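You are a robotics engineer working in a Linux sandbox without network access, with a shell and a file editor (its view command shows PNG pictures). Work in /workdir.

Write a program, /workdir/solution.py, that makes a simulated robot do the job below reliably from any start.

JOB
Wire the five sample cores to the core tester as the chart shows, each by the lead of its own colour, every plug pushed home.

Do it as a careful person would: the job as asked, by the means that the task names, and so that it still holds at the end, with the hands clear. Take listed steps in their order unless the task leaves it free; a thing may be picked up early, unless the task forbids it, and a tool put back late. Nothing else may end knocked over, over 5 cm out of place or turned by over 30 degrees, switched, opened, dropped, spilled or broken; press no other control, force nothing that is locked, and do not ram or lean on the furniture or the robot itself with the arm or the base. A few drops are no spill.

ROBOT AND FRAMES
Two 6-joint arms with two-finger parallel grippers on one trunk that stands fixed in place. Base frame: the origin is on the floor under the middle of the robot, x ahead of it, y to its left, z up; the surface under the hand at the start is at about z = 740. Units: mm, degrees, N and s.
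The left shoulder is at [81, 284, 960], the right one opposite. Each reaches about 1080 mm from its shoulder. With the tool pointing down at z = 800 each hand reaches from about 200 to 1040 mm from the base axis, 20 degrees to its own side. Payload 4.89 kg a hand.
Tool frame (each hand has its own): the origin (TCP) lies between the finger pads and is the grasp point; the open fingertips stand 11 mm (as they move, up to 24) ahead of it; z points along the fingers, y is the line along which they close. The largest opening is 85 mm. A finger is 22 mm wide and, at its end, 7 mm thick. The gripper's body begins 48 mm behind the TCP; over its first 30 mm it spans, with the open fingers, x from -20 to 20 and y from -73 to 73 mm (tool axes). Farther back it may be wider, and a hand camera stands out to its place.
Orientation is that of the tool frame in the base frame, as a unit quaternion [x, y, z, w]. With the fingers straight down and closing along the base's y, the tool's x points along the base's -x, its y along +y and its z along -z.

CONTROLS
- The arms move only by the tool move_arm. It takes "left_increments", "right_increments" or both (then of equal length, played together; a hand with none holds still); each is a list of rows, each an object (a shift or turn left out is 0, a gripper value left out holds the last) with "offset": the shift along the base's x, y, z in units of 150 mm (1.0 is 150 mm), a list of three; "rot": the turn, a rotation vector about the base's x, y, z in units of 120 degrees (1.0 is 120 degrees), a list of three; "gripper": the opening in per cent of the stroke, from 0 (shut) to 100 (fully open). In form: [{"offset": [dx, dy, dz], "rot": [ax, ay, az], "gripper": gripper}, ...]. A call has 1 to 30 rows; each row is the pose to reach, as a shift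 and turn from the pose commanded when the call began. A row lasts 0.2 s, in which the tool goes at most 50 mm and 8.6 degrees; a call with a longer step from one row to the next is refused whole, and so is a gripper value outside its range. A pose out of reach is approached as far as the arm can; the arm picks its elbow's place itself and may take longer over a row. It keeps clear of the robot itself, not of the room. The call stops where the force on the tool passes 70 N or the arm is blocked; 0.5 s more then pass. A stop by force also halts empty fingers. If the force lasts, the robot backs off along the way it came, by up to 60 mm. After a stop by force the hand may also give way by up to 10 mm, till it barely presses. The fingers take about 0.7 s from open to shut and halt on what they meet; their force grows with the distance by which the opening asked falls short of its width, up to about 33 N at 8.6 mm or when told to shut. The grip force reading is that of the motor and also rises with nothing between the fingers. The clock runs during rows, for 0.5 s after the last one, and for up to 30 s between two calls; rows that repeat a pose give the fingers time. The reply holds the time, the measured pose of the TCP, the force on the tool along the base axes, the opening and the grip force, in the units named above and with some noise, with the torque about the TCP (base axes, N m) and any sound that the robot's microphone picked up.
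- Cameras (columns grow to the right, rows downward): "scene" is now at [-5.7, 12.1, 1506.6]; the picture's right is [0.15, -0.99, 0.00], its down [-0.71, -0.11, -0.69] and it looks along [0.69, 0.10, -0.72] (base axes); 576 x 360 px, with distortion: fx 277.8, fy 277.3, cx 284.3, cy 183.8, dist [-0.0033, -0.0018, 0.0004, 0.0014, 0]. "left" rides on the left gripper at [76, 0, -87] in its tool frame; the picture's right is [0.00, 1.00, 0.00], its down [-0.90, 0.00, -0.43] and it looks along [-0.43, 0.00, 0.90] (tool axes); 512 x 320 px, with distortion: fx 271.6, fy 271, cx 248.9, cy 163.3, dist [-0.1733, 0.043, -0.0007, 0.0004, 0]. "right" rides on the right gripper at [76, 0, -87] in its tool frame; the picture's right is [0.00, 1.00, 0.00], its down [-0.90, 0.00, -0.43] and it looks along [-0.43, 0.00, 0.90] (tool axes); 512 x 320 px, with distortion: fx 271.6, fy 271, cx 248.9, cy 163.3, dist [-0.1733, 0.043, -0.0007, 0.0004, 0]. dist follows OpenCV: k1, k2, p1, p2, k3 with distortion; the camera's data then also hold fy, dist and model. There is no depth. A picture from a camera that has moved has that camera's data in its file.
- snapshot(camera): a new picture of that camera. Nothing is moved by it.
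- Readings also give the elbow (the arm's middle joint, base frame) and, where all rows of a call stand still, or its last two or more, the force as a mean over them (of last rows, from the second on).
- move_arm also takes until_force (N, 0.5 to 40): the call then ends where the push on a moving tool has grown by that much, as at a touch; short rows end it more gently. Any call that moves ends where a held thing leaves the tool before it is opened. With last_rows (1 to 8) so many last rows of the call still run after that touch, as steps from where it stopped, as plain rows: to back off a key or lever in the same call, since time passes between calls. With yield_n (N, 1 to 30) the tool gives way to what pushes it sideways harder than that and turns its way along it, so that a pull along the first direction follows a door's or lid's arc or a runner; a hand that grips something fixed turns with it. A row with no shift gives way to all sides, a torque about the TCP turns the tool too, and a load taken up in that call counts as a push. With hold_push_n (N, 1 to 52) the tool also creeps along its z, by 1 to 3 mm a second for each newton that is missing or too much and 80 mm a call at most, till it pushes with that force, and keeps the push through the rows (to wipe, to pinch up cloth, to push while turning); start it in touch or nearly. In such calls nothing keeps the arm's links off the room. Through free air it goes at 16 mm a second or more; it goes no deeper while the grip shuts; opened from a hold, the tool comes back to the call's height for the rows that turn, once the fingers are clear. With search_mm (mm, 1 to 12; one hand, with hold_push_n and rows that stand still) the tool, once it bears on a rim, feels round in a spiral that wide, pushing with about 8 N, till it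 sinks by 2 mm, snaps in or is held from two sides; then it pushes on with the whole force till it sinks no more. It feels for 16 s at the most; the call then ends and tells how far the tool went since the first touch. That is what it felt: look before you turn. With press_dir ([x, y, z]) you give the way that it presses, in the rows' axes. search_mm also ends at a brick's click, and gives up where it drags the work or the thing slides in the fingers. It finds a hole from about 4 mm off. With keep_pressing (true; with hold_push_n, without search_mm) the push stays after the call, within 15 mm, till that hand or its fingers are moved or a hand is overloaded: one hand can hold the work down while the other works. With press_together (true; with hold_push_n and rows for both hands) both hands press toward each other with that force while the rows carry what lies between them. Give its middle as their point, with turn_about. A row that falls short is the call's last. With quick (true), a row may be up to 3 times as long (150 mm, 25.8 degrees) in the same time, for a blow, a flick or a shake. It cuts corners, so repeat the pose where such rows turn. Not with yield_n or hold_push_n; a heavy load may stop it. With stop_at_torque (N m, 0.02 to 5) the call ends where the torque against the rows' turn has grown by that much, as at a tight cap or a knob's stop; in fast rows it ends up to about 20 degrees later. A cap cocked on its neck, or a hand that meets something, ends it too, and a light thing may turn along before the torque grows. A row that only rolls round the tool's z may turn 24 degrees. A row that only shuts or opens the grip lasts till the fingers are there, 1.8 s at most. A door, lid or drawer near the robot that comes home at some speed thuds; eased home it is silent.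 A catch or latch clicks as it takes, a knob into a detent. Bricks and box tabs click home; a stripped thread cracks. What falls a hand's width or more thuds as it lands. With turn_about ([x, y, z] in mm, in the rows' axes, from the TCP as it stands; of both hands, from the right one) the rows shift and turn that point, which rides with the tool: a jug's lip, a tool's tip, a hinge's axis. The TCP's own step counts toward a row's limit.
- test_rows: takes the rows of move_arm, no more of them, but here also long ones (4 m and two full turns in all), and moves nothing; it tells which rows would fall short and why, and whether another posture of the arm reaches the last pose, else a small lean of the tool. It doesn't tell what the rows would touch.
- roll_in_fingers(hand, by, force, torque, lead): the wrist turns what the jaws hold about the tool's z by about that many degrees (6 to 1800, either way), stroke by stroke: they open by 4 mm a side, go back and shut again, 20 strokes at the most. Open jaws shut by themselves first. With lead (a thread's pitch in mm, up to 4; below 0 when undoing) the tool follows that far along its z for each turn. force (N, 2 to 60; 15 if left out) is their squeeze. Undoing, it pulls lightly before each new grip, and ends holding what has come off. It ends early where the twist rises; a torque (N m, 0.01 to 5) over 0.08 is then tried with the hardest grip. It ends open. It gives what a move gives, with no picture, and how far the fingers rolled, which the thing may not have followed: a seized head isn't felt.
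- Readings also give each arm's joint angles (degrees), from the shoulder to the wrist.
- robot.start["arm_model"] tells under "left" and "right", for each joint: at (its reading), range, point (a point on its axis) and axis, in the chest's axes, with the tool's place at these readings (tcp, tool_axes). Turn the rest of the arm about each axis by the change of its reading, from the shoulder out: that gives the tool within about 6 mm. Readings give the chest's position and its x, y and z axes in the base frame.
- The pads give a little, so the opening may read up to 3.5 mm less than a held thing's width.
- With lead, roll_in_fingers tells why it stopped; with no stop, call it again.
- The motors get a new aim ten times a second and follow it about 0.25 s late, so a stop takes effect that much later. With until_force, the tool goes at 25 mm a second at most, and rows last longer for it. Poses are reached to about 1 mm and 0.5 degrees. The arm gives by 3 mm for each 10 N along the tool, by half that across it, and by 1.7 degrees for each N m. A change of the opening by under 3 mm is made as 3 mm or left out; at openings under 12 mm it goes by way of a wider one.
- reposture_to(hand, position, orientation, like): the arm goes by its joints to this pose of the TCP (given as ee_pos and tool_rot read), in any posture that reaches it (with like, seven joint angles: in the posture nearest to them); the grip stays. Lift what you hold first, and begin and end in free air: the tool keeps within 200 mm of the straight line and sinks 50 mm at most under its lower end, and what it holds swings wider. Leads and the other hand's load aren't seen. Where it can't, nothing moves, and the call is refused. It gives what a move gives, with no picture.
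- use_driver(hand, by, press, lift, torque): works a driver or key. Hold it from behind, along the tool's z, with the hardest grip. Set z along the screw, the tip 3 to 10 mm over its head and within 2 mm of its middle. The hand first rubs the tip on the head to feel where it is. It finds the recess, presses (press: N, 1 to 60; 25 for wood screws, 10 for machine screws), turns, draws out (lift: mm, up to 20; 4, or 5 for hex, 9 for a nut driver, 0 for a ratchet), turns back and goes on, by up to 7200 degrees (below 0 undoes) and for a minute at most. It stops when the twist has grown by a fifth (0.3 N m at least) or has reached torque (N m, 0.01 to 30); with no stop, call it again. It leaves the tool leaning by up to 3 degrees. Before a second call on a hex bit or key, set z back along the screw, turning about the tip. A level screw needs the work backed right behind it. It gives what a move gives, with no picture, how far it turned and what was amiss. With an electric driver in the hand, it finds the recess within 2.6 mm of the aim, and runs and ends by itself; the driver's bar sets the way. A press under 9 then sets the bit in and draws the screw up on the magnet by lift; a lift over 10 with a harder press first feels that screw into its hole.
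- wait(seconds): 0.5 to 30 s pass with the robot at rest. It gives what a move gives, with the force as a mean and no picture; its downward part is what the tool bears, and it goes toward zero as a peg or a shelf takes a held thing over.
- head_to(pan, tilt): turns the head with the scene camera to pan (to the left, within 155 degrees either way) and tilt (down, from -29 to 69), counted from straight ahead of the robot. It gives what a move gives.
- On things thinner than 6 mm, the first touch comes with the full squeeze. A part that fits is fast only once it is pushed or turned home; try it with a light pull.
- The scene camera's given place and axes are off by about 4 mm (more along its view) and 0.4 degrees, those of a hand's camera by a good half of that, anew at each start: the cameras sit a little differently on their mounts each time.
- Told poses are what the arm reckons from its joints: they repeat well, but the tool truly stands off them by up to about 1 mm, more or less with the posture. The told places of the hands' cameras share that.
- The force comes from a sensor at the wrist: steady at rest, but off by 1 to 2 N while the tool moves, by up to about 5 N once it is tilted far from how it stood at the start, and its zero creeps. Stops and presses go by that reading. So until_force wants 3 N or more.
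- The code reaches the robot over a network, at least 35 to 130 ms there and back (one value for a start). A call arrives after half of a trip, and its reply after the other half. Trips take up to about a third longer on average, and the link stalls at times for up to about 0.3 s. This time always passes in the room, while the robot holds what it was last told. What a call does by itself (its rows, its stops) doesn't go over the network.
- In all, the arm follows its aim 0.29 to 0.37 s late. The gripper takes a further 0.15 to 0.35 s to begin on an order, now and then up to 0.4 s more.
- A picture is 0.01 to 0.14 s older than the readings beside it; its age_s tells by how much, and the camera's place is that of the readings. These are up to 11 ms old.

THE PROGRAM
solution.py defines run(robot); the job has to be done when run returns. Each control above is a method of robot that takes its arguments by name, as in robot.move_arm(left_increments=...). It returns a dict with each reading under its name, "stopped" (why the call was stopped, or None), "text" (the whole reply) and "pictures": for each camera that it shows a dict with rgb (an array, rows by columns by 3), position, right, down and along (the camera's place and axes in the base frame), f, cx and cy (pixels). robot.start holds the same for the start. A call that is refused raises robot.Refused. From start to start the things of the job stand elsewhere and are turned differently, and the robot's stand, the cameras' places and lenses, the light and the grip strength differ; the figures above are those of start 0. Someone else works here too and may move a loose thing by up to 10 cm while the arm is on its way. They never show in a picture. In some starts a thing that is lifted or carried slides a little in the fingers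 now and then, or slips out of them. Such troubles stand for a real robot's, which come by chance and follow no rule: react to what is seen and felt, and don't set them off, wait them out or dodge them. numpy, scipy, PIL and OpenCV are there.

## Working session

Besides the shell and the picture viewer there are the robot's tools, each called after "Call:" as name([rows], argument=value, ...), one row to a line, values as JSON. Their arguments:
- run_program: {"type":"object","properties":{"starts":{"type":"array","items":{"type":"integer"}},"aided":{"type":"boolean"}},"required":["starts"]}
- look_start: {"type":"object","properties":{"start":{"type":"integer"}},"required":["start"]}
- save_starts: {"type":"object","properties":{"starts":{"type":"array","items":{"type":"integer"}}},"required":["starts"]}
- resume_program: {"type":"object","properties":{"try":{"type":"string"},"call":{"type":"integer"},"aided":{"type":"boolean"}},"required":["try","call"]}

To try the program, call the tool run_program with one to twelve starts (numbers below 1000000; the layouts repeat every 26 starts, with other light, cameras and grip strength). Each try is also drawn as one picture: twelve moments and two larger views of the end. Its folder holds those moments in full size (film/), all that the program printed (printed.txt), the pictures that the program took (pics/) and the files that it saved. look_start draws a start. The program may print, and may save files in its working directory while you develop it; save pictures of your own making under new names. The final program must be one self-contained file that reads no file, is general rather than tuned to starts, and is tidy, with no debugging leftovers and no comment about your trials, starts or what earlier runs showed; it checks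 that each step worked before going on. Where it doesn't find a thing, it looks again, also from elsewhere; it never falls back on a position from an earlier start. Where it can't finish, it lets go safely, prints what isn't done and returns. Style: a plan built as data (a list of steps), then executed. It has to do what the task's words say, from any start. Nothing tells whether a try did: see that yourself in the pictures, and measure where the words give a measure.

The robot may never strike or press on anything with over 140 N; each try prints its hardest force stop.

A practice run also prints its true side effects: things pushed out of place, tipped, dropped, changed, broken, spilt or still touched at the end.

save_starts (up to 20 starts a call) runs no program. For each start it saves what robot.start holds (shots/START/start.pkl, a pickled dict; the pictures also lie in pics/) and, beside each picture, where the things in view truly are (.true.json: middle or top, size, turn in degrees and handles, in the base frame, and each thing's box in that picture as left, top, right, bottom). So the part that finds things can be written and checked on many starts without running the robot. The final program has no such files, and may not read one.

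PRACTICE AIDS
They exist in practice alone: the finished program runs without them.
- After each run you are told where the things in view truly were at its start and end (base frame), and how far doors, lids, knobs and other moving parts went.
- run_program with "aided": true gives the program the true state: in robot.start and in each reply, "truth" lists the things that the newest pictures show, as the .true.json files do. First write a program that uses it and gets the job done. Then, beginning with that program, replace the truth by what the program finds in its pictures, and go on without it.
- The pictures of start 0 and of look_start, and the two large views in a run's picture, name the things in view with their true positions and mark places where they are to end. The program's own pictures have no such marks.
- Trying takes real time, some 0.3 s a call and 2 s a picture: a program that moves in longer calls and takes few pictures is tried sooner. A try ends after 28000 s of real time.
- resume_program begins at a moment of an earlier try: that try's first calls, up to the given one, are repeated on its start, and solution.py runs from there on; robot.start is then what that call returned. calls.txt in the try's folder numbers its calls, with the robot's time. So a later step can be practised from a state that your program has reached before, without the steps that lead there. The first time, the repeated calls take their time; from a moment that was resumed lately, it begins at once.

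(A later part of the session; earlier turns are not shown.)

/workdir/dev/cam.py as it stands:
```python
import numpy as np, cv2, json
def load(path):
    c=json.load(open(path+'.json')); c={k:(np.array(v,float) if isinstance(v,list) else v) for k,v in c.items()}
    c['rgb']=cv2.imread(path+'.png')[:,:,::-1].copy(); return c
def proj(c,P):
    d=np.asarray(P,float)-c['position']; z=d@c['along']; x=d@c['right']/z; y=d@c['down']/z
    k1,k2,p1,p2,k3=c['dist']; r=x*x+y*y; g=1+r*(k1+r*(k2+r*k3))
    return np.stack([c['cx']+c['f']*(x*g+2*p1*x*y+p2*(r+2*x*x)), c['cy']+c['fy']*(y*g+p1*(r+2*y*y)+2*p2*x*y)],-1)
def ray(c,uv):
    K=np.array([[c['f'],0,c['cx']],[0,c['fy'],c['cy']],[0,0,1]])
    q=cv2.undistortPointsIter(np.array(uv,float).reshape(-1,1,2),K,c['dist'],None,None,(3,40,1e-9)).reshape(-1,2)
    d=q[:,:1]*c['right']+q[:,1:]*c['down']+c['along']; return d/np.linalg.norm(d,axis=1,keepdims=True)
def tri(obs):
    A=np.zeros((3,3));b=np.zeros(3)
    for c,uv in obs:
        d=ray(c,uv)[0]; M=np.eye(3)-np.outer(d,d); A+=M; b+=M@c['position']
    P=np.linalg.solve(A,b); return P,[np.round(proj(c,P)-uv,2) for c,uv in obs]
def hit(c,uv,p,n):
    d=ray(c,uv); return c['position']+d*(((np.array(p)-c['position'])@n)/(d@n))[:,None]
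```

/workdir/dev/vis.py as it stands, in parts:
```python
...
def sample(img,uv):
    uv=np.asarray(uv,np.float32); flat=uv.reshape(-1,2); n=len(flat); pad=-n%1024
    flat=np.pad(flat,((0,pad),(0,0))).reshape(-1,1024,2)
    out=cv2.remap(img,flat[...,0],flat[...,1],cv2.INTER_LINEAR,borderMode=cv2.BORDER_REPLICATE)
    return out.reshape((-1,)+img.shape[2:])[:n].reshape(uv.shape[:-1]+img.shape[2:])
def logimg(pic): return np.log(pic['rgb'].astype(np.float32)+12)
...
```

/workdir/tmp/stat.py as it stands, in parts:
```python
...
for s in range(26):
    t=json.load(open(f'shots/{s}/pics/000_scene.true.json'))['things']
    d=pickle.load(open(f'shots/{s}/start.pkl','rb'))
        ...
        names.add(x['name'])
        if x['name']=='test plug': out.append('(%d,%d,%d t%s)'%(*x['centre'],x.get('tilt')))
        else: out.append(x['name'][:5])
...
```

View /workdir/tmp/a.png

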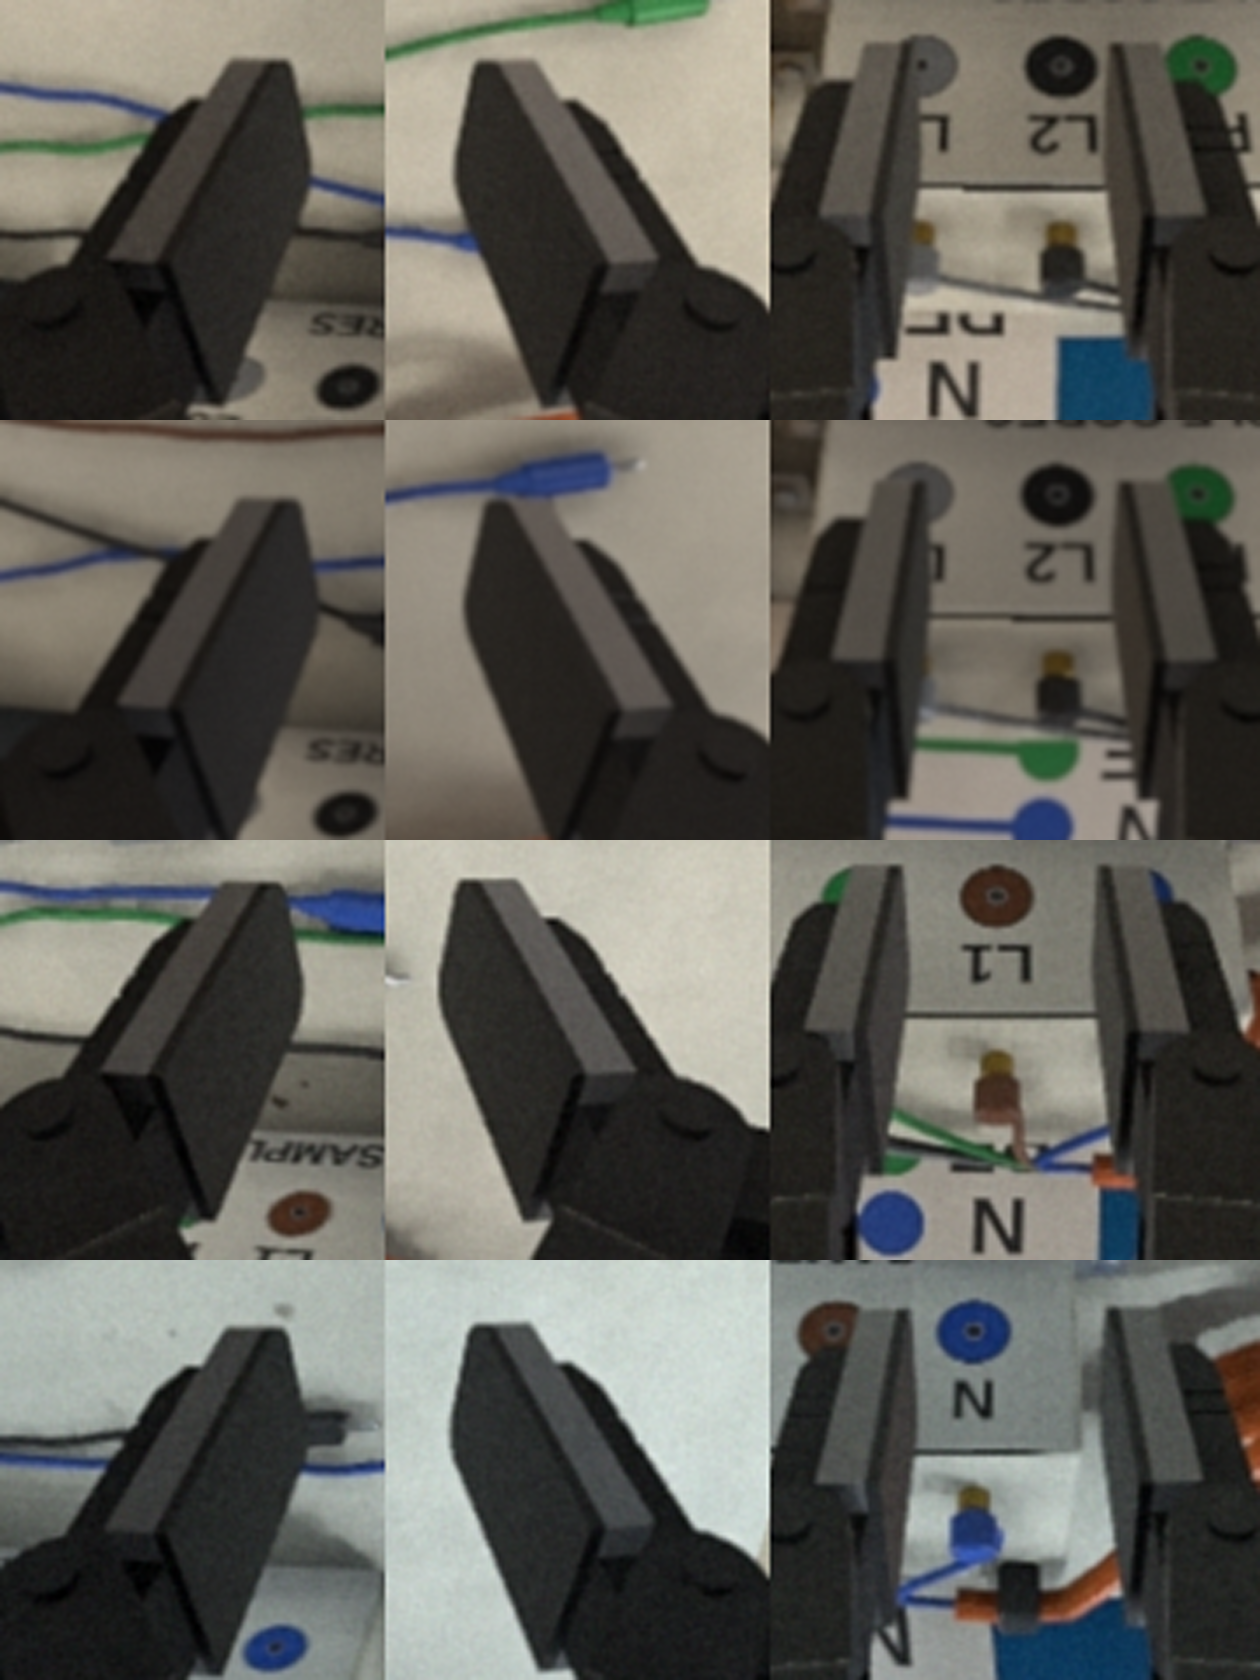

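```bash
cd /workdir && sed -i "/if t=='box' and s<3:/,+1d" tmp/t.py && cat >> tmp/t.py <<'E'
M=[]
for s in range(26):
    d=pickle.load(open(f'shots/{s}/start.pkl','rb'))
    for c in('left','right'):
        pic=d['pictures'][c]; R=Rot.from_quat(d[c+'_tool_rot']).as_matrix()
        M.append(np.r_[R.T@(pic['position']-d[c+'_ee_pos']),R.T@pic['along']*100,R.T@pic['right']*100,pic['f'],pic['cx'],pic['cy']])
M=np.array(M); print(M[::2].mean(0),M[1::2].mean(0),M.std(0),sep='\n'); print(log[0][2].keys())
E
python3 tmp/t.py
```

```text
grey 27
[[ -0.52  -0.45  -0.38  -0.3   -0.24]
 [ -0.05  -0.04  -0.03  -0.     0.  ]
 [  0.03   0.03   0.07   0.12   0.12]
 [133.81 136.2  156.39 179.75 182.34]]
green 34
[[ -0.88  -0.84  -0.72  -0.58  -0.36]
 [ -0.87  -0.84  -0.78  -0.69  -0.64]
 [ -0.49  -0.48  -0.44  -0.39  -0.39]
 [119.57 120.8  161.6  182.91 188.23]]
brown 30
[[ -1.    -0.9   -0.8   -0.52  -0.48]
 [  0.27   0.3    0.35   0.4    0.43]
 [ -0.19  -0.17  -0.15  -0.12  -0.11]
 [101.88 120.78 148.62 179.97 193.82]]
black 27
[[ -1.27  -1.25  -1.18  -1.    -0.95]
 [ -0.02  -0.02  -0.01   0.     0.  ]
 [  0.01   0.05   0.08   0.1    0.1 ]
 [ 76.82 106.78 142.44 177.79 180.27]]
blue 25
[[ -0.86  -0.76  -0.64  -0.45  -0.25]
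 [ -0.49  -0.48  -0.41  -0.34  -0.33]
 [  0.59   0.65   0.71   0.76   0.76]
 [ 82.01 104.71 158.24 176.1  185.23]]
[ 75.76  -0.22 -88.19 -43.02  -0.02  90.27  -0.01 100.     0.01 271.6  248.9  163.3 ]
[ 75.8    0.22 -86.88 -43.03  -0.01  90.27  -0.03 100.    -0.01 271.6  248.9  163.3 ]
[0.7  0.7  0.68 0.1  0.09 0.05 0.11 0.   0.09 0.   0.   0.  ]
dict_keys(['stopped', 'text', 'taken', 'truth', 'pictures'])
```

View /workdir/tmp/a.png

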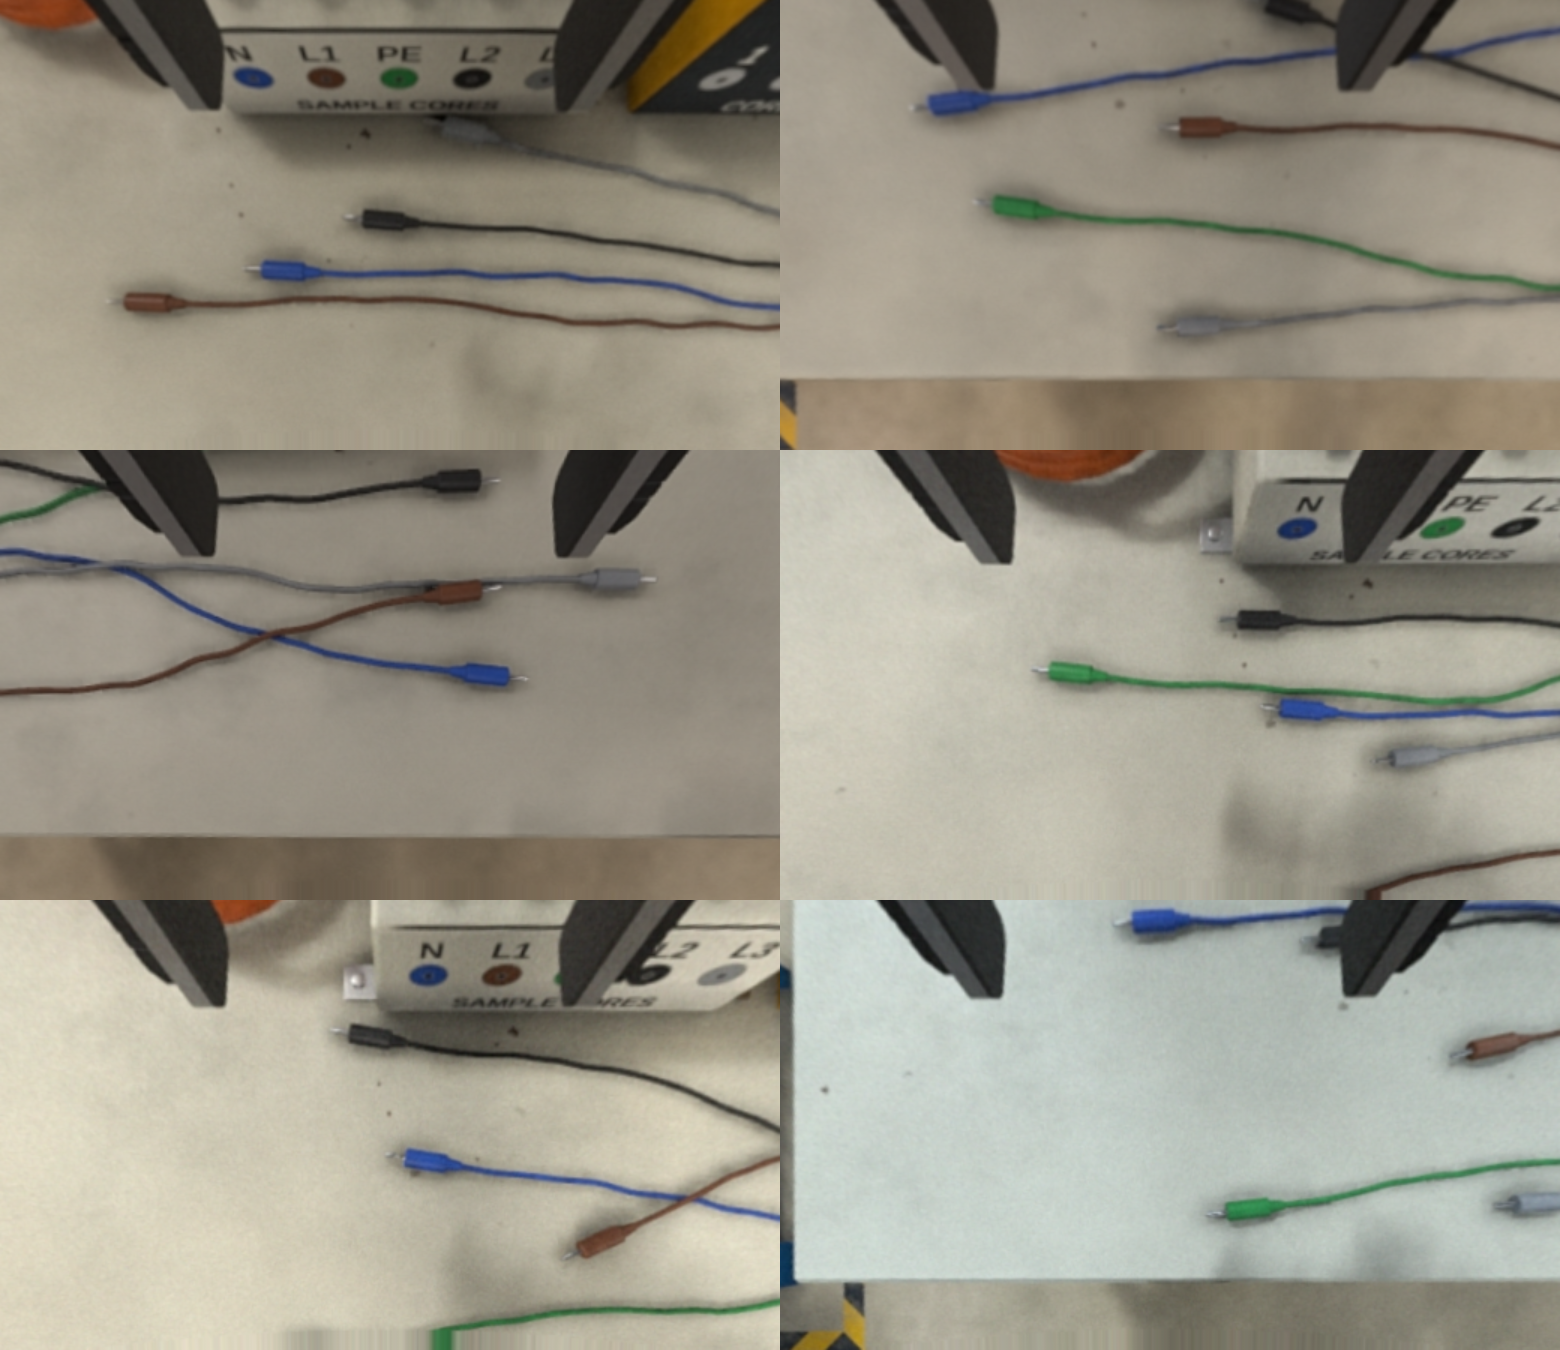

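```bash
cd /workdir && cat > tmp/t.py <<'E'
import sys,pickle,time,json; sys.path.insert(0,'dev')
from vis import *
from scipy.spatial.transform import Rotation as Rot
np.set_printoptions(precision=2,suppress=True,linewidth=200)
def edges(w,g):
    tip=g[0] if w>50 else g[1]; h=w/2+(g[2] if w>50 else g[3])
    out=[]
    for s in(-1,1):
        def seg(a,b,n,nrm,k):
            for t in np.linspace(0,1,n): out.append(np.r_[(np.array(a)*(1-t)+np.array(b)*t)*[1,s,1],np.array(nrm)*[1,s,1],k])
        seg((11,h+2,tip),(11,h+6,tip),5,(0,0,1),0)
        seg((7,h+g[4],tip),(-3,h+g[4],tip),4,(0,-1,0),1)
        seg((-11,h+g[5],tip-8),(-11,h+g[5],tip-33),8,(0,-1,0),2)
        seg((11,h+g[6],tip-16),(11,h+g[6],tip-34),7,(0,-1,0),3)
        seg((11,h+g[7],tip-4),(11,h+g[7],tip-34),9,(0,1,0),4)
    return np.array(out)
def corr(cam,d):
    c=dict(cam); A=np.stack([cam['right'],cam['down'],cam['along']],1); B=A@Rot.from_rotvec(np.radians(d[3:6])).as_matrix()
    c['position']=cam['position']+A@d[:3]; c['right'],c['down'],c['along']=B.T; return c
def normals(cam,w,g):
    E=edges(w,g); uv=project(cam,E[:,:3]); T=np.array([[0,1,0],[1,0,0],[0,0,1],[0,0,1],[0,0,1]])[E[:,6].astype(int)]
    t=project(cam,E[:,:3]+.1*T)-uv; n=np.stack([t[:,1],-t[:,0]],1); n/=np.linalg.norm(n,axis=1,keepdims=True)
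    n*=np.sign(((project(cam,E[:,:3]+.1*E[:,3:6])-uv)*n).sum(1))[:,None]; return uv,n,E[:,6]
g=np.array([10.5,23.2,0,0,0,0,7.5,1.1])
data=[]
for s in range(12):
    log=pickle.load(open(f'runs/006_start{s}/log.pkl','rb')); d0=pickle.load(open(f'shots/{s}/start.pkl','rb'))
    for h in('left','right'):
        cam=dict(d0['pictures'][h]); R=Rot.from_quat(d0[h+'_tool_rot']).as_matrix(); cam['position']=R.T@(cam['position']-d0[h+'_ee_pos'])
        for k in('right','down','along'): cam[k]=R.T@cam[k]
        data.append([cam,[(85.1 if t!='shut' else 26,logimg(r['pictures'][c]).mean(2)) for t,c,r in log if c==h and t in('near','over','shut')],np.zeros(6)])
def measure(cam,pics,d,g,first):
    obs=[]; c=corr(cam,d); sh=np.zeros(2)
    if first:
        D=np.stack(np.meshgrid(np.arange(-14,15.),np.arange(-14,15.)),-1).reshape(-1,1,2); sc=0
        for w,im in pics:
            uv,n,k=normals(c,w,g); sc=sc+np.clip(sample(im,uv+D+1.2*n)-sample(im,uv+D-1.2*n),-.2,.4).sum(1)
        sh=D[sc.argmax(),0]
    for w,im in pics:
        uv,n,k=normals(c,w,g); uv=uv+sh; r=np.arange(-3.5,3.6,.25) if first else np.arange(-2.5,2.6,.25)
        v=sample(np.exp(im),uv[:,None]+r[:,None]*n[:,None]); gr=v[:,4:]-v[:,:-4]; ok=gr.max(1)>4; gr=np.maximum(gr-.6*gr.max(1,keepdims=True),0)+1e-6
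        obs.append((w,uv+n*((gr*r[2:-2]).sum(1)/gr.sum(1))[:,None],n,ok,k))
    return obs
def res(cam,obs,d,g):
    c=corr(cam,d); return np.concatenate([((project(c,edges(w,g)[:,:3])-q)*n).sum(1)*ok for w,q,n,ok,k in obs])
for it in range(4):
    O=[]
    for D in data:
        obs=measure(D[0],D[1],D[2],g,it==0); O.append(obs)
        D[2]=least_squares(lambda d:np.r_[res(D[0],obs,d,g),d[:3]/2.5,d[3:]/.3],D[2],loss='soft_l1',f_scale=.4).x
    # geometry step with the mounts eliminated
    A=np.zeros((8,8));b=np.zeros(8)
    for D,obs in zip(data,O):
        f=lambda p:np.r_[res(D[0],obs,p[:6],p[6:]),p[:3]/2.5,p[3:6]/.3]
        p=np.r_[D[2],g]; r0=f(p); J=np.stack([(f(p+1e-3*e)-r0)/1e-3 for e in np.eye(14)],1); W=1/np.sqrt(1+(r0/.4)**2); W[-6:]=1
        H=J.T@(J*W[:,None]); v=J.T@(W*r0); K=H[6:,:6]@np.linalg.inv(H[:6,:6]); A+=H[6:,6:]-K@H[:6,6:]; b+=v[6:]-K@v[:6]
    fix=[2]; A[2,2]+=1e6
    g=g-np.linalg.solve(A,b); print(g)
for D,obs in zip(data,O):
    r=res(D[0],obs,D[2],g); print(D[2],'%.2f'%np.median(np.abs(r)),(np.abs(r)<.6).mean().round(2))
print(np.mean([D[2] for D in data],0),np.std([D[2] for D in data],0))
for j in (0,2): print([np.median([np.median(res(D[0],[obs[j]],D[2],g)[obs[j][4]==k]) for D,obs in zip(data,O)]).round(2) for k in range(5)])
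E
python3 tmp/t.py
```

```text
[ 9.92 22.44 -0.   -0.24  0.09  0.41  7.18  1.88]
[ 9.09 21.64  0.   -0.19 -0.18  0.36  7.03  1.84]
[ 8.71 21.29  0.   -0.22 -0.43  0.42  7.11  1.92]
[ 8.46 21.04  0.   -0.22 -0.73  0.42  7.1   1.92]
[ 0.87  0.91  1.97  0.03 -0.08 -0.14] 0.18 0.85
[-0.53 -2.    2.49 -0.03 -0.06 -0.02] 0.18 0.8
[ 1.47 -1.89  0.82  0.31  0.06 -0.02] 0.15 0.89
[-2.24  1.76 -5.83  0.02  0.04  0.07] 0.12 0.89
[ 0.68  1.31 -2.56  0.2   0.05 -0.46] 0.25 0.86
[-1.35  0.66 -1.09  0.28  0.09 -0.06] 0.18 0.92
[-0.71  1.26  0.07  0.33  0.02  0.06] 0.17 0.86
[ 1.11 -0.29 -0.57  0.04  0.28 -0.05] 0.20 0.81
[-0.22 -2.99  1.23  0.42 -0.11 -0.05] 0.26 0.86
[ 1.05 -1.07  0.52  0.06 -0.06 -0.4 ] 0.15 0.89
[ 1.67 -0.7  -1.04 -0.02  0.06  0.2 ] 0.19 0.82
[-1.24  0.66  0.91  0.06  0.   -0.1 ] 0.16 0.93
[-1.45 -1.5   0.92  0.03  0.01 -0.15] 0.22 0.87
[-1.14  1.08 -1.91  0.32 -0.03 -0.14] 0.17 0.92
[ 1.05 -2.18  0.06  0.01  0.01  0.11] 0.18 0.82
[ 0.17  0.64 -4.07  0.46 -0.14 -0.1 ] 0.17 0.94
[2.46 0.4  0.83 0.22 0.33 0.15] 0.17 0.87
[ 0.5   0.37  2.54  0.12 -0.02  0.03] 0.12 0.88
[-0.46 -2.    1.24  0.    0.38  0.22] 0.13 0.85
[-0.2   0.32  0.82  0.57 -0.06 -0.1 ] 0.14 0.93
[ 0.68 -0.2  -0.07  0.09  0.3  -0.09] 0.17 0.9
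[-1.78  0.16  0.15  0.23  0.1   0.37] 0.14 0.93
[-1.12  0.58 -5.16  0.3   0.02  0.05] 0.24 0.91
[-1.44  1.25  1.58  0.8  -0.04 -0.26] 0.22 0.9
[-0.09 -0.14 -0.26  0.2   0.05 -0.04] [1.22 1.3  2.18 0.21 0.14 0.18]
[np.float64(0.04), np.float64(-0.51), np.float64(0.07), np.float64(0.11), np.float64(-0.09)]
[np.float64(-0.29), np.float64(0.96), np.float64(0.0), np.float64(-0.11), np.float64(0.12)]
```

```bash
cd /workdir && cat > dev/p1_vision.py <<'E'
"""Wire the five sample cores to the core tester, each by the lead of its own colour."""
from collections import namedtuple
from dataclasses import dataclass, replace

import cv2
import numpy as np
from scipy.optimize import least_squares, linear_sum_assignment
from scipy.spatial.transform import Rotation

# The test chart: colour of the core and its lead -> tester channel (counted from the left).
CHART = {"brown": 1, "black": 2, "grey": 3, "blue": 4, "green": 5}
COLOURS = list(CHART)
HANDS = ("left", "right")
SIDE = {"left": 1, "right": -1}
UP = np.array([0.0, 0.0, 1.0])

# Sizes in mm. Places along a plug count from its middle toward the pin.
TABLE = 740.0
SOCKET_HEIGHT, SOCKET_PITCH, DISC_RADIUS = 44.0, 42.0, 11.0
BOX_HALF_WIDTH, BOX_DEPTH, BOX_HEIGHT = 112.0, 110.0, 112.0
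PLUG_RADIUS, CABLE_RADIUS = 6.5, 2.2
PIN_TIP, BODY_FRONT, BODY_REAR, BOOT_END = 26.0, 10.0, -18.0, -27.0
LEAD_LENGTH = 516.0


# ---------------------------------------------------------------- geometry

def unit(v):
    return v / np.linalg.norm(v, axis=-1, keepdims=True)


def heading(yaw):
    a = np.radians(yaw)
    return np.stack([np.cos(a), np.sin(a), 0 * a], -1)


def yaw_of(v):
    return float(np.degrees(np.arctan2(v[1], v[0])))


def wrap(angle):
    return (angle + 180) % 360 - 180


def ramp(x, low, high):
    return np.clip((x - low) / (high - low), 0, 1)


def grid(*axes):
    return np.stack(np.meshgrid(*axes, indexing="ij"), -1).reshape(-1, len(axes))


def span(half, step):
    n = round(half / step)
    return np.arange(-n, n + 1) * float(step)


def fingertip(width):
    """How far the fingertips stand ahead of the TCP at an opening."""
    return np.sqrt(57.15 ** 2 - (width / 2 - 5.7) ** 2) - 33.25


# ---------------------------------------------------------------- pictures

@dataclass
class View:
    """A picture with its camera; the columns of axes are right, down and along."""
    rgb: np.ndarray
    position: np.ndarray
    axes: np.ndarray
    matrix: np.ndarray
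    dist: np.ndarray

    @staticmethod
    def of(pic):
        matrix = np.array([[pic["f"], 0, pic["cx"]], [0, pic.get("fy", pic["f"]), pic["cy"]], [0, 0, 1.0]])
        axes = np.stack([pic["right"], pic["down"], pic["along"]], 1).astype(float)
        return View(np.asarray(pic["rgb"], np.float32), np.asarray(pic["position"], float), axes, matrix,
                    np.asarray(pic.get("dist", np.zeros(5)), float))

    def shifted(self, error):
        """The view with the camera moved (mm) and turned (degrees) in its own axes."""
        turn = Rotation.from_rotvec(np.radians(error[3:6])).as_matrix()
        return replace(self, position=self.position + self.axes @ error[:3], axes=self.axes @ turn)

    def project(self, points):
        local = (points - self.position) @ self.axes
        depth = np.maximum(local[..., 2], 1.0)
        x, y = np.clip(local[..., 0] / depth, -2, 2), np.clip(local[..., 1] / depth, -2, 2)
        k1, k2, p1, p2, k3 = self.dist
        r = x * x + y * y
        gain = 1 + r * (k1 + r * (k2 + r * k3))
        bent = np.stack([x * gain + 2 * p1 * x * y + p2 * (r + 2 * x * x),
                         y * gain + p1 * (r + 2 * y * y) + 2 * p2 * x * y], -1)
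        return bent * self.matrix.diagonal()[:2] + self.matrix[:2, 2]

    def rays(self, pixels):
        flat = np.asarray(pixels, float).reshape(-1, 1, 2)
        xy = cv2.undistortPointsIter(flat, self.matrix, self.dist, None, None, (3, 20, 1e-8))[:, 0]
        return (np.c_[xy, np.ones(len(xy))] @ self.axes.T).reshape(np.shape(pixels)[:-1] + (3,))

    def on_plane(self, pixels, point, normal):
        rays = self.rays(pixels)
        return self.position + rays * (((point - self.position) @ normal) / (rays @ normal))[..., None]

    def holds(self, pixels, margin=2):
        size = np.array(self.rgb.shape[1::-1])
        return ((pixels > margin) & (pixels < size - 1 - margin)).all(-1)


def sample(image, pixels):
    """Bilinear samples of an image at an array of (column, row) places."""
    flat = np.asarray(pixels, np.float32).reshape(-1, 2)
    block = np.pad(flat, ((0, -len(flat) % 1024), (0, 0))).reshape(-1, 1024, 2)
    values = cv2.remap(image, block, None, cv2.INTER_LINEAR, borderMode=cv2.BORDER_REPLICATE)
    return values.reshape((-1,) + image.shape[2:])[:len(flat)].reshape(np.shape(pixels)[:-1] + image.shape[2:])


def rising_edge(profiles, offsets):
    """Where each profile rises most steeply, and by how much."""
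    rise = profiles[..., 4:] - profiles[..., :-4]
    peak = rise.max(-1)
    weight = np.maximum(rise - 0.6 * np.abs(peak[..., None]), 0) + 1e-6
    return (weight * offsets[2:-2]).sum(-1) / weight.sum(-1), peak


# ---------------------------------------------------------------- sockets and camera mounts

@dataclass
class Box:
    """A box by the middle of its row of sockets and the heading in which plugs go in."""
    middle: np.ndarray
    yaw: float

    @property
    def inward(self):
        return heading(self.yaw)

    @property
    def leftward(self):
        return heading(self.yaw + 90)

    def socket(self, index):
        return self.middle + np.multiply.outer((2 - np.asarray(index)) * SOCKET_PITCH, self.leftward)

    def rings(self, radii, count):
        """Points round the sockets, by socket, direction and radius."""
        a = np.linspace(0, 2 * np.pi, count, endpoint=False)[:, None]
        outward = np.cos(a) * self.leftward + np.sin(a) * UP
        return self.socket(np.arange(5))[:, None, None] + outward[None, :, None] * radii[..., None]


def spot_box(view, polarity):
    """The best row of five discs that are lighter (+1) or darker (-1) than their panel, and its score of 5."""
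    xs, ys = view.position[0] + np.arange(110, 400, 2.0), view.position[1] + span(340, 2)
    places = grid(xs, ys, [TABLE + SOCKET_HEIGHT]).reshape(len(xs), len(ys), 1, 3)
    a = np.radians(np.arange(15, 360, 30))
    ring = np.stack([0 * a, np.cos(a), np.sin(a)], -1)
    red = np.log(view.rgb[..., 0] + 12)
    outer = view.project(places + 14.5 * ring)
    contrast = polarity * (sample(red, view.project(places + 7 * ring)) - sample(red, outer))
    weakest = np.sort(contrast, -1)[..., :4].mean(-1)
    discs = (ramp(weakest, 0, 0.5 if polarity > 0 else 0.25) * view.holds(outer).all(-1)).astype(np.float32)
    best = (None, 0.0)
    for yaw in span(24, 2):
        dx, dy, _ = heading(yaw + 90) * SOCKET_PITCH / 2
        row = sum(cv2.warpAffine(discs, np.array([[1, 0, k * dy], [0, 1, k * dx]]), discs.shape[::-1])
                  for k in range(-2, 3))
        row = cv2.GaussianBlur(row, (0, 0), 1)
        at = np.unravel_index(row.argmax(), row.shape)
        if row[at] > best[1]:
            best = (Box(places[at][0], yaw), float(row[at]))
    return best


def disc_rims(view, box, polarity, reach):
    """Pixels on the rims of the socket discs, and the socket that each belongs to."""
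    radii = DISC_RADIUS + span(reach, 0.25)
    pixels = view.project(box.rings(radii, 24))
    red = sample(view.rgb[..., 0].copy(), pixels)
    radius, _ = rising_edge(-polarity * red, radii)
    clear = (polarity * np.log((red[..., 0] + 12) / (red[..., -1] + 12)) > 0.08) & view.holds(pixels).all(-1)
    return view.project(box.rings(radius[..., None], 24))[:, :, 0][clear], np.nonzero(clear)[0]


def pad_edges(camera, width):
    """Points on the finger pads' edges (tool frame), their pixels, and picture normals toward the lighter side."""
    inner, tip = width / 2, fingertip(width) - 0.9
    lines = [((11, inner + 2, tip), (11, inner + 6, tip), 6, (0, 0, 1)),
             ((-11, inner + 0.4, tip - 8), (-11, inner + 0.4, tip - 33), 8, (0, -1, 0)),
             ((11, inner + 7.1, tip - 16), (11, inner + 7.1, tip - 34), 7, (0, -1, 0)),
             ((11, inner + 1.9, tip - 4), (11, inner + 1.9, tip - 34), 9, (0, 1, 0))]
    rows = np.array([np.array([point, unit(np.subtract(end, start)), lighter]) * [1, side, 1]
                     for side in (-1, 1) for start, end, count, lighter in lines
                     for point in np.linspace(start, end, count)])
    points = rows[:, 0]
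    pixels = camera.project(points)
    along = unit(camera.project(points + 0.1 * rows[:, 1]) - pixels)
    lighter = camera.project(points + 0.1 * rows[:, 2]) - pixels
    return points, pixels, unit(lighter - along * (lighter * along).sum(1, keepdims=True))


def measure_pads(pad_views, error, reach):
    """The pad edges as they appear in (view in the tool frame, opening) pairs."""
    models = [(view, view.rgb.mean(2), *pad_edges(view.shifted(error), width)) for view, width in pad_views]
    shifts = grid(span(reach, 1), span(reach, 1))[:, None]
    match = sum(np.clip(np.log((sample(grey, pixels + shifts + 1.2 * normals) + 12)
                               / (sample(grey, pixels + shifts - 1.2 * normals) + 12)), -0.2, 0.4).sum(1)
                for _, grey, _, pixels, normals in models)
    offsets, found = span(3, 0.25), []
    for view, grey, points, pixels, normals in models:
        pixels = pixels + shifts[match.argmax()]
        at, rise = rising_edge(sample(grey, pixels[:, None] + offsets[:, None] * normals[:, None]), offsets)
        found.append((view, points[rise > 4], (pixels + at[:, None] * normals)[rise > 4], normals[rise > 4]))
    return found


def calibrate(pad_views, box_views, box, polarity):
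    """Fit a hand camera's mounting error and a box's place to the pad edges and the disc rims together.

    Returns the error, the box and the share of the rim points that agree.
    """
    def misfit(state):
        error, model = state[:6], Box(state[6:9], state[9])
        parts = [error[:3] / 2.5, error[3:] / 0.3, (state[10:] - DISC_RADIUS) / 0.3,
                 [(state[8] - TABLE - SOCKET_HEIGHT) / 3]]
        parts += [((view.shifted(error).project(points) - pixels) * normals).sum(1)
                  for view, points, pixels, normals in pads]
        for view, pixels, index in rims:
            hits = view.shifted(error).on_plane(pixels, model.middle, model.inward)
            parts.append(np.linalg.norm(hits - model.socket(index), axis=1) - state[10:][index])
        return np.concatenate(parts)

    state = np.r_[np.zeros(6), box.middle, box.yaw, [DISC_RADIUS] * 5]
    for pad_reach, rim_reach, count in ((16, 0, 0), (1, 6, 1), (0, 5, None), (0, 2.5, None), (0, 2, None)):
        pads = measure_pads(pad_views, state[:6], pad_reach)
        rims = [(view, *disc_rims(view.shifted(state[:6]), Box(state[6:9], state[9]), polarity, rim_reach))
                for view in box_views[:count]]
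        rims = [rim for rim in rims if len(rim[2])]
        state = least_squares(misfit, state, loss="soft_l1", f_scale=0.4, max_nfev=25).x
    points = sum(len(index) for _, _, index in rims)
    agreeing = (np.abs(misfit(state)[-points:]) < 0.6).sum() if points else 0
    return state[:6], Box(state[6:9], state[9]), agreeing / (120 * len(box_views))


# Logarithmic colour against a light ground: lightness, red over green, blue over green.
TINTS = {"brown": (-0.8, 0.35, -0.15), "black": (-1.2, 0.0, 0.08), "grey": (-0.38, -0.03, 0.07),
         "blue": (-0.65, -0.4, 0.7), "green": (-0.7, -0.78, -0.44)}


def tint(rgb, ground):
    d = np.log(rgb + 8) - np.log(ground + 8)
    return d.mean(-1), d[..., 0] - d[..., 1], d[..., 2] - d[..., 1]


def core_sockets(view, box):
    """Which socket of the sample block has which colour."""
    rings = np.median(sample(view.rgb, view.project(box.rings(np.array([7.0, 14.5]), 24))), axis=1)
    seen = np.stack(tint(rings[:, 0], rings[:, 1]), -1)
    cost = ((np.array([TINTS[c] for c in COLOURS])[:, None] - seen) ** 2).sum(-1)
    return {COLOURS[c]: int(s) for c, s in zip(*linear_sum_assignment(cost))}


# ---------------------------------------------------------------- plugs on the bench

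@dataclass
class Plug:
    colour: str
    middle: np.ndarray
    axis: np.ndarray
    score: float = 0.0


def bench_mask(view, boxes):
    """The pixels that look at the bench: above the fingers in the picture, and not at a box."""
    height, width = view.rgb.shape[:2]
    mask = np.ones((height, width), np.uint8)
    mask[int(0.585 * height):] = 0
    for box in boxes:
        steps = grid(np.linspace(0, BOX_DEPTH, 8), np.linspace(-1, 1, 16) * BOX_HALF_WIDTH, [0, 40, 80, BOX_HEIGHT])
        corners = box.middle - SOCKET_HEIGHT * UP + steps @ np.array([box.inward, box.leftward, UP])
        pixels = view.project(corners).reshape(8, 16, 4, 2)
        ahead = (((corners - view.position) @ view.axes[:, 2]) > 20).reshape(8, 16, 4)
        for i, j in grid(range(7), range(15)):
            cell = pixels[i:i + 2, j:j + 2][ahead[i:i + 2, j:j + 2]]
            if len(cell) > 2:
                cv2.fillConvexPoly(mask, cv2.convexHull(np.round(cell).astype(np.int32)), 0)
    return mask > 0


def colour_maps(view, mask, scale):
    """For each lead colour, how much each pixel looks like it; scale is in pixels per mm."""
    rgb = cv2.GaussianBlur(view.rgb, (0, 0), max(0.6, 0.5 * scale))
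    filled = np.where(mask[..., None], rgb, np.median(rgb[mask], axis=0))
    small = cv2.resize(filled, None, fx=0.5 / scale, fy=0.5 / scale, interpolation=cv2.INTER_AREA)
    ground = cv2.medianBlur(np.round(small).astype(np.uint8), 25).astype(np.float32)
    ground = cv2.resize(cv2.GaussianBlur(ground, (0, 0), 2), rgb.shape[1::-1])
    light, red, blue = tint(rgb, ground)
    maps = {"green": ramp(-(red + blue) / 2, 0.15, 0.4), "blue": ramp(blue - red / 2, 0.25, 0.6),
            "brown": ramp(red - blue / 2, 0.12, 0.3) * ramp(-light, 0.1, 0.3)}
    neutral = 1 - np.max(list(maps.values()), axis=0)
    maps["black"] = ramp(-light, 0.55, 0.9) * neutral
    maps["grey"] = (ramp(blue - red, 0.015, 0.075) * ramp(-light, 0.0, 0.15) * ramp(-light, 0.95, 0.7)
                    * ramp(blue - red, 0.4, 0.25) * neutral)
    return {colour: (image * mask).astype(np.float32) for colour, image in maps.items()}


def plug_pattern():
    """Rows of (along, across, cap, weight); cap is the part that stretches along the axis in a slanting view."""
    def rim(place, radius, sign):
        return [(place, radius * np.sin(a), sign * radius * np.cos(a)) for a in np.radians([-50, -25, 0, 25, 50])]

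    def sides(places, radius):
        return [(s, side * radius, 0) for s in places for side in (-1, 1)]

    body = np.linspace(BODY_REAR + 1.5, BODY_FRONT - 1.5, 10)
    front_in = [(s - 1.3, t * 0.8, c) for s, t, c in rim(BODY_FRONT, PLUG_RADIUS, 1)]
    front_out = [(s + 1.3, t, c) for s, t, c in rim(BODY_FRONT, PLUG_RADIUS, 1) if abs(t) > 1]
    groups = [(sides(body, 5.2) + sides(body, 2), 0.5), (sides(body, 8) + sides(body, 9.5), -0.5),
              (front_in, 0.2), (front_out + sides([15, 18], 4.5), -0.2),
              (sides([-21, -24], 1.8) + sides([-28, -32, -36], 0.6), 0.3),
              (sides([-23, -26, -30], 6) + sides([-34], 5), -0.3)]
    return np.array([(*point, weight / len(points)) for points, weight in groups for point in points])


PLUG_PATTERN = plug_pattern()


def pattern_pixels(view, middles, axes, pattern):
    """Where pattern rows (along, across, cap) fall in the picture, for each pose of a plug."""
    sight = unit(middles - view.position)
    across = np.cross(axes, sight)
    sine = np.linalg.norm(across, axis=1, keepdims=True)
    slant = np.abs((axes * sight).sum(1, keepdims=True)) / sine
    along = pattern[:, 0] + slant * pattern[:, 2]
    return view.project(middles[:, None] + along[..., None] * axes[:, None]
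                        + pattern[:, 1, None] * (across / sine)[:, None])


def fit_lying_plug(view, image, colour, place):
    """The pose of a plug lying near a place that best matches a colour map."""
    state = np.array([place[0], place[1], 0.0])
    for steps in (grid(span(10, 2.5), span(10, 2.5), np.arange(0, 360, 12)),
                  grid(span(3, 1), span(3, 1), span(9, 3)), grid(span(1.2, 0.3), span(1.2, 0.3), span(3, 1))):
        poses = state + steps
        middles = np.c_[poses[:, :2], np.full(len(poses), TABLE + PLUG_RADIUS)]
        scores = sample(image, pattern_pixels(view, middles, heading(poses[:, 2]), PLUG_PATTERN)) @ PLUG_PATTERN[:, 3]
        state = poses[scores.argmax()]
    weights = np.maximum(scores - scores.max() + 0.02, 0)
    x, y, yaw = weights @ poses / weights.sum()
    return Plug(colour, np.array([x, y, TABLE + PLUG_RADIUS]), heading(yaw), float(scores.max()))


def find_plugs(view, boxes, colours):
    """The plugs of these colours that lie on the bench in a picture, best first, and the picture's colour maps."""
    level = (TABLE + PLUG_RADIUS) * UP
    mask = bench_mask(view, boxes)
    centre = view.on_plane(view.matrix[:2, 2] * [1, 0.7], level, UP)
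    scale = view.matrix[0, 0] / np.linalg.norm(centre - view.position)
    maps, plugs = colour_maps(view, mask, scale), []
    for colour in colours:
        bulk = cv2.GaussianBlur(maps[colour], (0, 0), 4 * scale)
        for _ in range(6):
            _, peak, _, pixel = cv2.minMaxLoc(bulk)
            if peak < 0.4:
                break
            cv2.circle(bulk, pixel, int(18 * scale), 0, -1)
            plug = fit_lying_plug(view, maps[colour], colour, view.on_plane(pixel, level, UP))
            ends = view.project(plug.middle + np.outer([BODY_FRONT + 5, BOOT_END], plug.axis))
            if view.holds(ends).all() and sample(mask.astype(np.float32), ends).all():
                plugs.append(plug)
    return distinct(plugs), maps


def distinct(plugs):
    """The plugs, best first, without those that lie where a better one does."""
    kept = []
    for plug in sorted(plugs, key=lambda p: -p.score):
        if all(np.linalg.norm(plug.middle - other.middle) > (25 if other.colour == plug.colour else 11)
               for other in kept):
            kept.append(plug)
    return kept
E
cat > tmp/t.py <<'E'
import sys,pickle,time,json; sys.path.insert(0,'dev')
from p1_vision import *
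np.set_printoptions(precision=2,suppress=True,linewidth=200)
E=[];FP=[];CAL={}
for s in range(12):
    log=pickle.load(open(f'runs/006_start{s}/log.pkl','rb')); d0=pickle.load(open(f'shots/{s}/start.pkl','rb'))
    T=json.load(open(f'shots/{s}/pics/000_scene.true.json'))['things']; truth=[]
    for x in T:
        if x['name']!='test plug': nm=x['name'].split()[0]; lead=x; continue
        P=np.array(x['centre'],float); e=min(lead['corners'],key=lambda q:np.linalg.norm(q-P)); truth.append((nm,P,yaw_of(P-e)))
    boxes={};err={}
    for h in HANDS:
        V={t:View.of(r['pictures'][c]) for t,c,r in log if c==h}
        v=View.of(d0['pictures'][h]); R=Rotation.from_quat(d0[h+'_tool_rot']).as_matrix(); cam=replace(v,position=R.T@(v.position-d0[h+'_ee_pos']),axes=R.T@v.axes)
        pads=[(replace(cam,rgb=V[t].rgb),w) for t,w in(('near',85.1),('shut',26))]
        t0=time.time(); b,sc=spot_box(V['box'],-SIDE[h]); err[h],boxes[h],q=calibrate(pads,[V['box']],b,-SIDE[h])
        print(s,h,err[h],boxes[h].middle,'%.1f %.2f %.1fs'%(boxes[h].yaw,q,time.time()-t0),list(core_sockets(V['box'].shifted(err[h]),boxes[h]).values()) if h=='left' else '')
    CAL[s]=(err,boxes,truth)
    for t,c,r in log:
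        if t not in('over','near','far'): continue
        v=View.of(r['pictures'][c]).shifted(err[c]); pl,maps=find_plugs(v,boxes.values(),COLOURS)
        for p in pl:
            nm,P,yw=min(truth,key=lambda z:np.linalg.norm(z[1]-p.middle)+20*(z[0]!=p.colour))
            if nm==p.colour and np.linalg.norm(P-p.middle)<14: E.append((t,nm,p.score,*(p.middle-P)[:2],wrap(yaw_of(p.axis)-yw),s,c))
            elif p.score>.3: FP.append((s,t,c,p.colour,round(p.score,2),p.middle[:2].round()))
        for nm,P,yw in truth:
            uv=v.project(P)
            if 35<uv[0]<477 and 15<uv[1]<172 and not any(p.colour==nm and np.linalg.norm(P-p.middle)<14 for p in pl): print('   MISS',s,t,c,nm,P,uv)
pickle.dump(CAL,open('tmp/cal.pkl','wb'))
for t in('over','near','far'):
    for c in COLOURS:
        a=np.array([e[2:6] for e in E if e[0]==t and e[1]==c]); print(t,c,len(a),'score',np.percentile(a[:,0],[0,10,50]),'err',np.percentile(np.hypot(a[:,1],a[:,2]),[50,90,100]),'yaw',np.percentile(np.abs(a[:,3]),[50,90,100]))
print(len(FP),sorted(FP,key=lambda z:-z[4])[:15])
E
python3 tmp/t.py
```

```text
0 left [ 0.8   0.42  2.83  0.02 -0.05 -0.13] [874.35 195.15 783.07] 0.1 1.00 0.3s [1, 3, 4, 0, 2]
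0 right [-0.66 -2.3   3.36  0.01  0.02  0.01] [874.44 -74.95 783.33] -0.2 1.00 0.2s 
1 left [ 1.53 -2.18  1.57  0.4   0.03 -0.01] [874.38 246.17 782.95] -0.3 0.99 0.2s [1, 3, 4, 0, 2]
1 right [-2.16 -1.57  0.99  0.    0.    0.04] [878.05 -25.54 778.74] 0.1 0.99 0.2s 
2 left [ 0.65  0.66 -1.39  0.14  0.1  -0.39] [874.78 244.99 782.77] 0.1 0.97 0.2s [1, 3, 4, 0, 2]
2 right [-1.41  0.69 -0.47  0.53  0.13 -0.05] [874.69 -26.02 783.14] 0.1 1.00 0.2s 
3 left [-0.52  0.67  1.09  0.3  -0.03  0.16] [874.02 294.42 782.85] -0.4 0.97 0.2s [1, 3, 4, 0, 2]
3 right [ 1.39 -0.55  0.21  0.12  0.13 -0.06] [874.31  24.86 783.32] -0.1 1.00 0.2s 
4 left [-0.3  -3.5   2.16  0.38 -0.06 -0.05] [874.37 243.7  783.14] -0.2 0.99 0.2s [1, 3, 4, 0, 2]
4 right [ 0.99 -1.29  1.29  0.17 -0.01 -0.37] [873.69 -25.02 782.42] -0.0 1.00 0.2s 
5 left [ 1.68 -1.11 -0.11  0.    0.06  0.22] [875.56 144.38 782.58] -0.1 1.00 0.2s [1, 3, 4, 0, 2]
5 right [-1.37  0.17  1.96  0.09  0.06 -0.12] [ 874.13 -125.82  782.01] 0.0 1.00 0.2s 
6 left [-1.38 -1.79  1.71  0.11 -0.03 -0.17] [874.52 193.87 783.31] -0.2 1.00 0.2s [1, 3, 4, 0, 2]
6 right [-1.31  1.49 -1.36  0.79  0.08 -0.09] [873.24 -75.47 781.58] 0.2 0.97 0.2s 
7 left [ 1.02 -2.49  0.89  0.07  0.03  0.12] [874.99 195.   783.35] -0.1 0.98 0.2s [1, 3, 4, 0, 2]
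7 right [-0.02 -3.3   2.78  0.09 -0.01 -0.02] [876.93 -74.53 777.49] 0.1 1.00 0.2s 
8 left [ 2.74 -0.12  1.86  0.19  0.17  0.13] [874.8   93.8  783.74] -0.0 1.00 0.2s [1, 3, 4, 0, 2]
8 right [ 0.38  0.17  3.13  0.19  0.01 -0.07] [ 874.21 -175.16  783.05] 0.2 1.00 0.2s 
9 left [-0.32 -2.05  1.96  0.21  0.29  0.21] [874.8   94.83 783.88] -0.1 0.99 0.2s [1, 3, 4, 0, 2]
9 right [-0.23  1.09  1.31  1.35 -0.04 -0.09] [ 872.55 -174.21  780.56] 0.1 0.97 0.2s 
10 left [ 0.83 -0.71  0.77  0.03  0.23 -0.06] [875.36 193.96 783.71] -0.1 1.00 0.2s [1, 3, 4, 0, 2]
10 right [-1.73  0.15  0.9   0.51  0.1   0.4 ] [873.09 -75.41 782.29] -0.2 0.99 0.2s 
11 left [-1.18 -2.04  0.06  0.21  0.05  0.09] [876.44 193.61 778.47] -0.2 1.00 0.2s [1, 3, 4, 0, 2]
11 right [-1.52  0.57  2.56  0.68  0.01 -0.26] [872.89 -74.97 781.4 ] 0.0 1.00 0.2s 
over brown 23 score [0.56 0.67 0.8 ] err [3.38 6.04 9.06] yaw [0.71 1.98 2.58]
over black 18 score [0.65 0.76 0.85] err [3.91 6.33 8.82] yaw [0.74 1.39 2.61]
over grey 27 score [0.5  0.84 0.88] err [3.45 5.94 8.54] yaw [0.91 1.53 1.7 ]
over blue 20 score [0.7  0.76 0.82] err [2.98 5.66 7.15] yaw [1.06 2.29 2.66]
over green 24 score [0.74 0.78 0.87] err [2.76 5.46 6.84] yaw [0.91 1.87 2.17]
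near brown 16 score [0.61 0.69 0.88] err [2.   6.3  8.06] yaw [0.86 2.28 4.61]
near black 4 score [0.9  0.9  0.94] err [3.07 4.07 4.5 ] yaw [0.73 2.26 2.85]
near grey 23 score [0.67 0.9  0.95] err [2.9  4.58 5.94] yaw [0.68 1.6  2.41]
near blue 5 score [0.46 0.62 0.93] err [3.83 4.93 5.62] yaw [1.45 2.36 2.57]
near green 20 score [0.93 0.94 0.97] err [2.31 4.59 5.52] yaw [1.08 1.89 2.1 ]
far brown 18 score [0.7  0.86 0.93] err [1.87 3.69 5.26] yaw [0.78 2.19 2.67]
far black 23 score [0.62 0.81 0.95] err [2.73 4.4  9.56] yaw [  0.94   1.63 173.28]
far grey 6 score [0.6  0.75 0.92] err [3.41 4.35 5.17] yaw [0.66 1.47 1.65]
far blue 22 score [0.88 0.93 0.97] err [2.13 4.26 5.45] yaw [0.85 1.96 2.22]
far green 15 score [0.56 0.86 0.96] err [1.75 5.43 9.49] yaw [0.82 2.38 4.85]
266 [(4, 'over', 'left', 'brown', 0.74, array([700., 711.])), (5, 'over', 'left', 'brown', 0.73, array([712., 675.])), (6, 'over', 'left', 'brown', 0.73, array([761., 688.])), (10, 'over', 'left', 'brown', 0.73, array([712., 687.])), (0, 'over', 'left', 'brown', 0.72, array([640., 693.])), (1, 'over', 'left', 'brown', 0.72, array([714., 713.])), (8, 'over', 'left', 'blue', 0.72, array([831., 746.])), (10, 'over', 'left', 'brown', 0.72, array([777., 689.])), (7, 'over', 'left', 'brown', 0.71, array([699., 691.])), (8, 'far', 'left', 'brown', 0.71, array([728., 584.])), (0, 'over', 'left', 'brown', 0.7, array([713., 686.])), (6, 'over', 'left', 'brown', 0.7, array([728., 688.])), (2, 'over', 'left', 'brown', 0.69, array([682., 713.])), (7, 'far', 'left', 'black', 0.69, array([844., 241.])), (8, 'over', 'left', 'brown', 0.69, array([707., 656.]))]
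```

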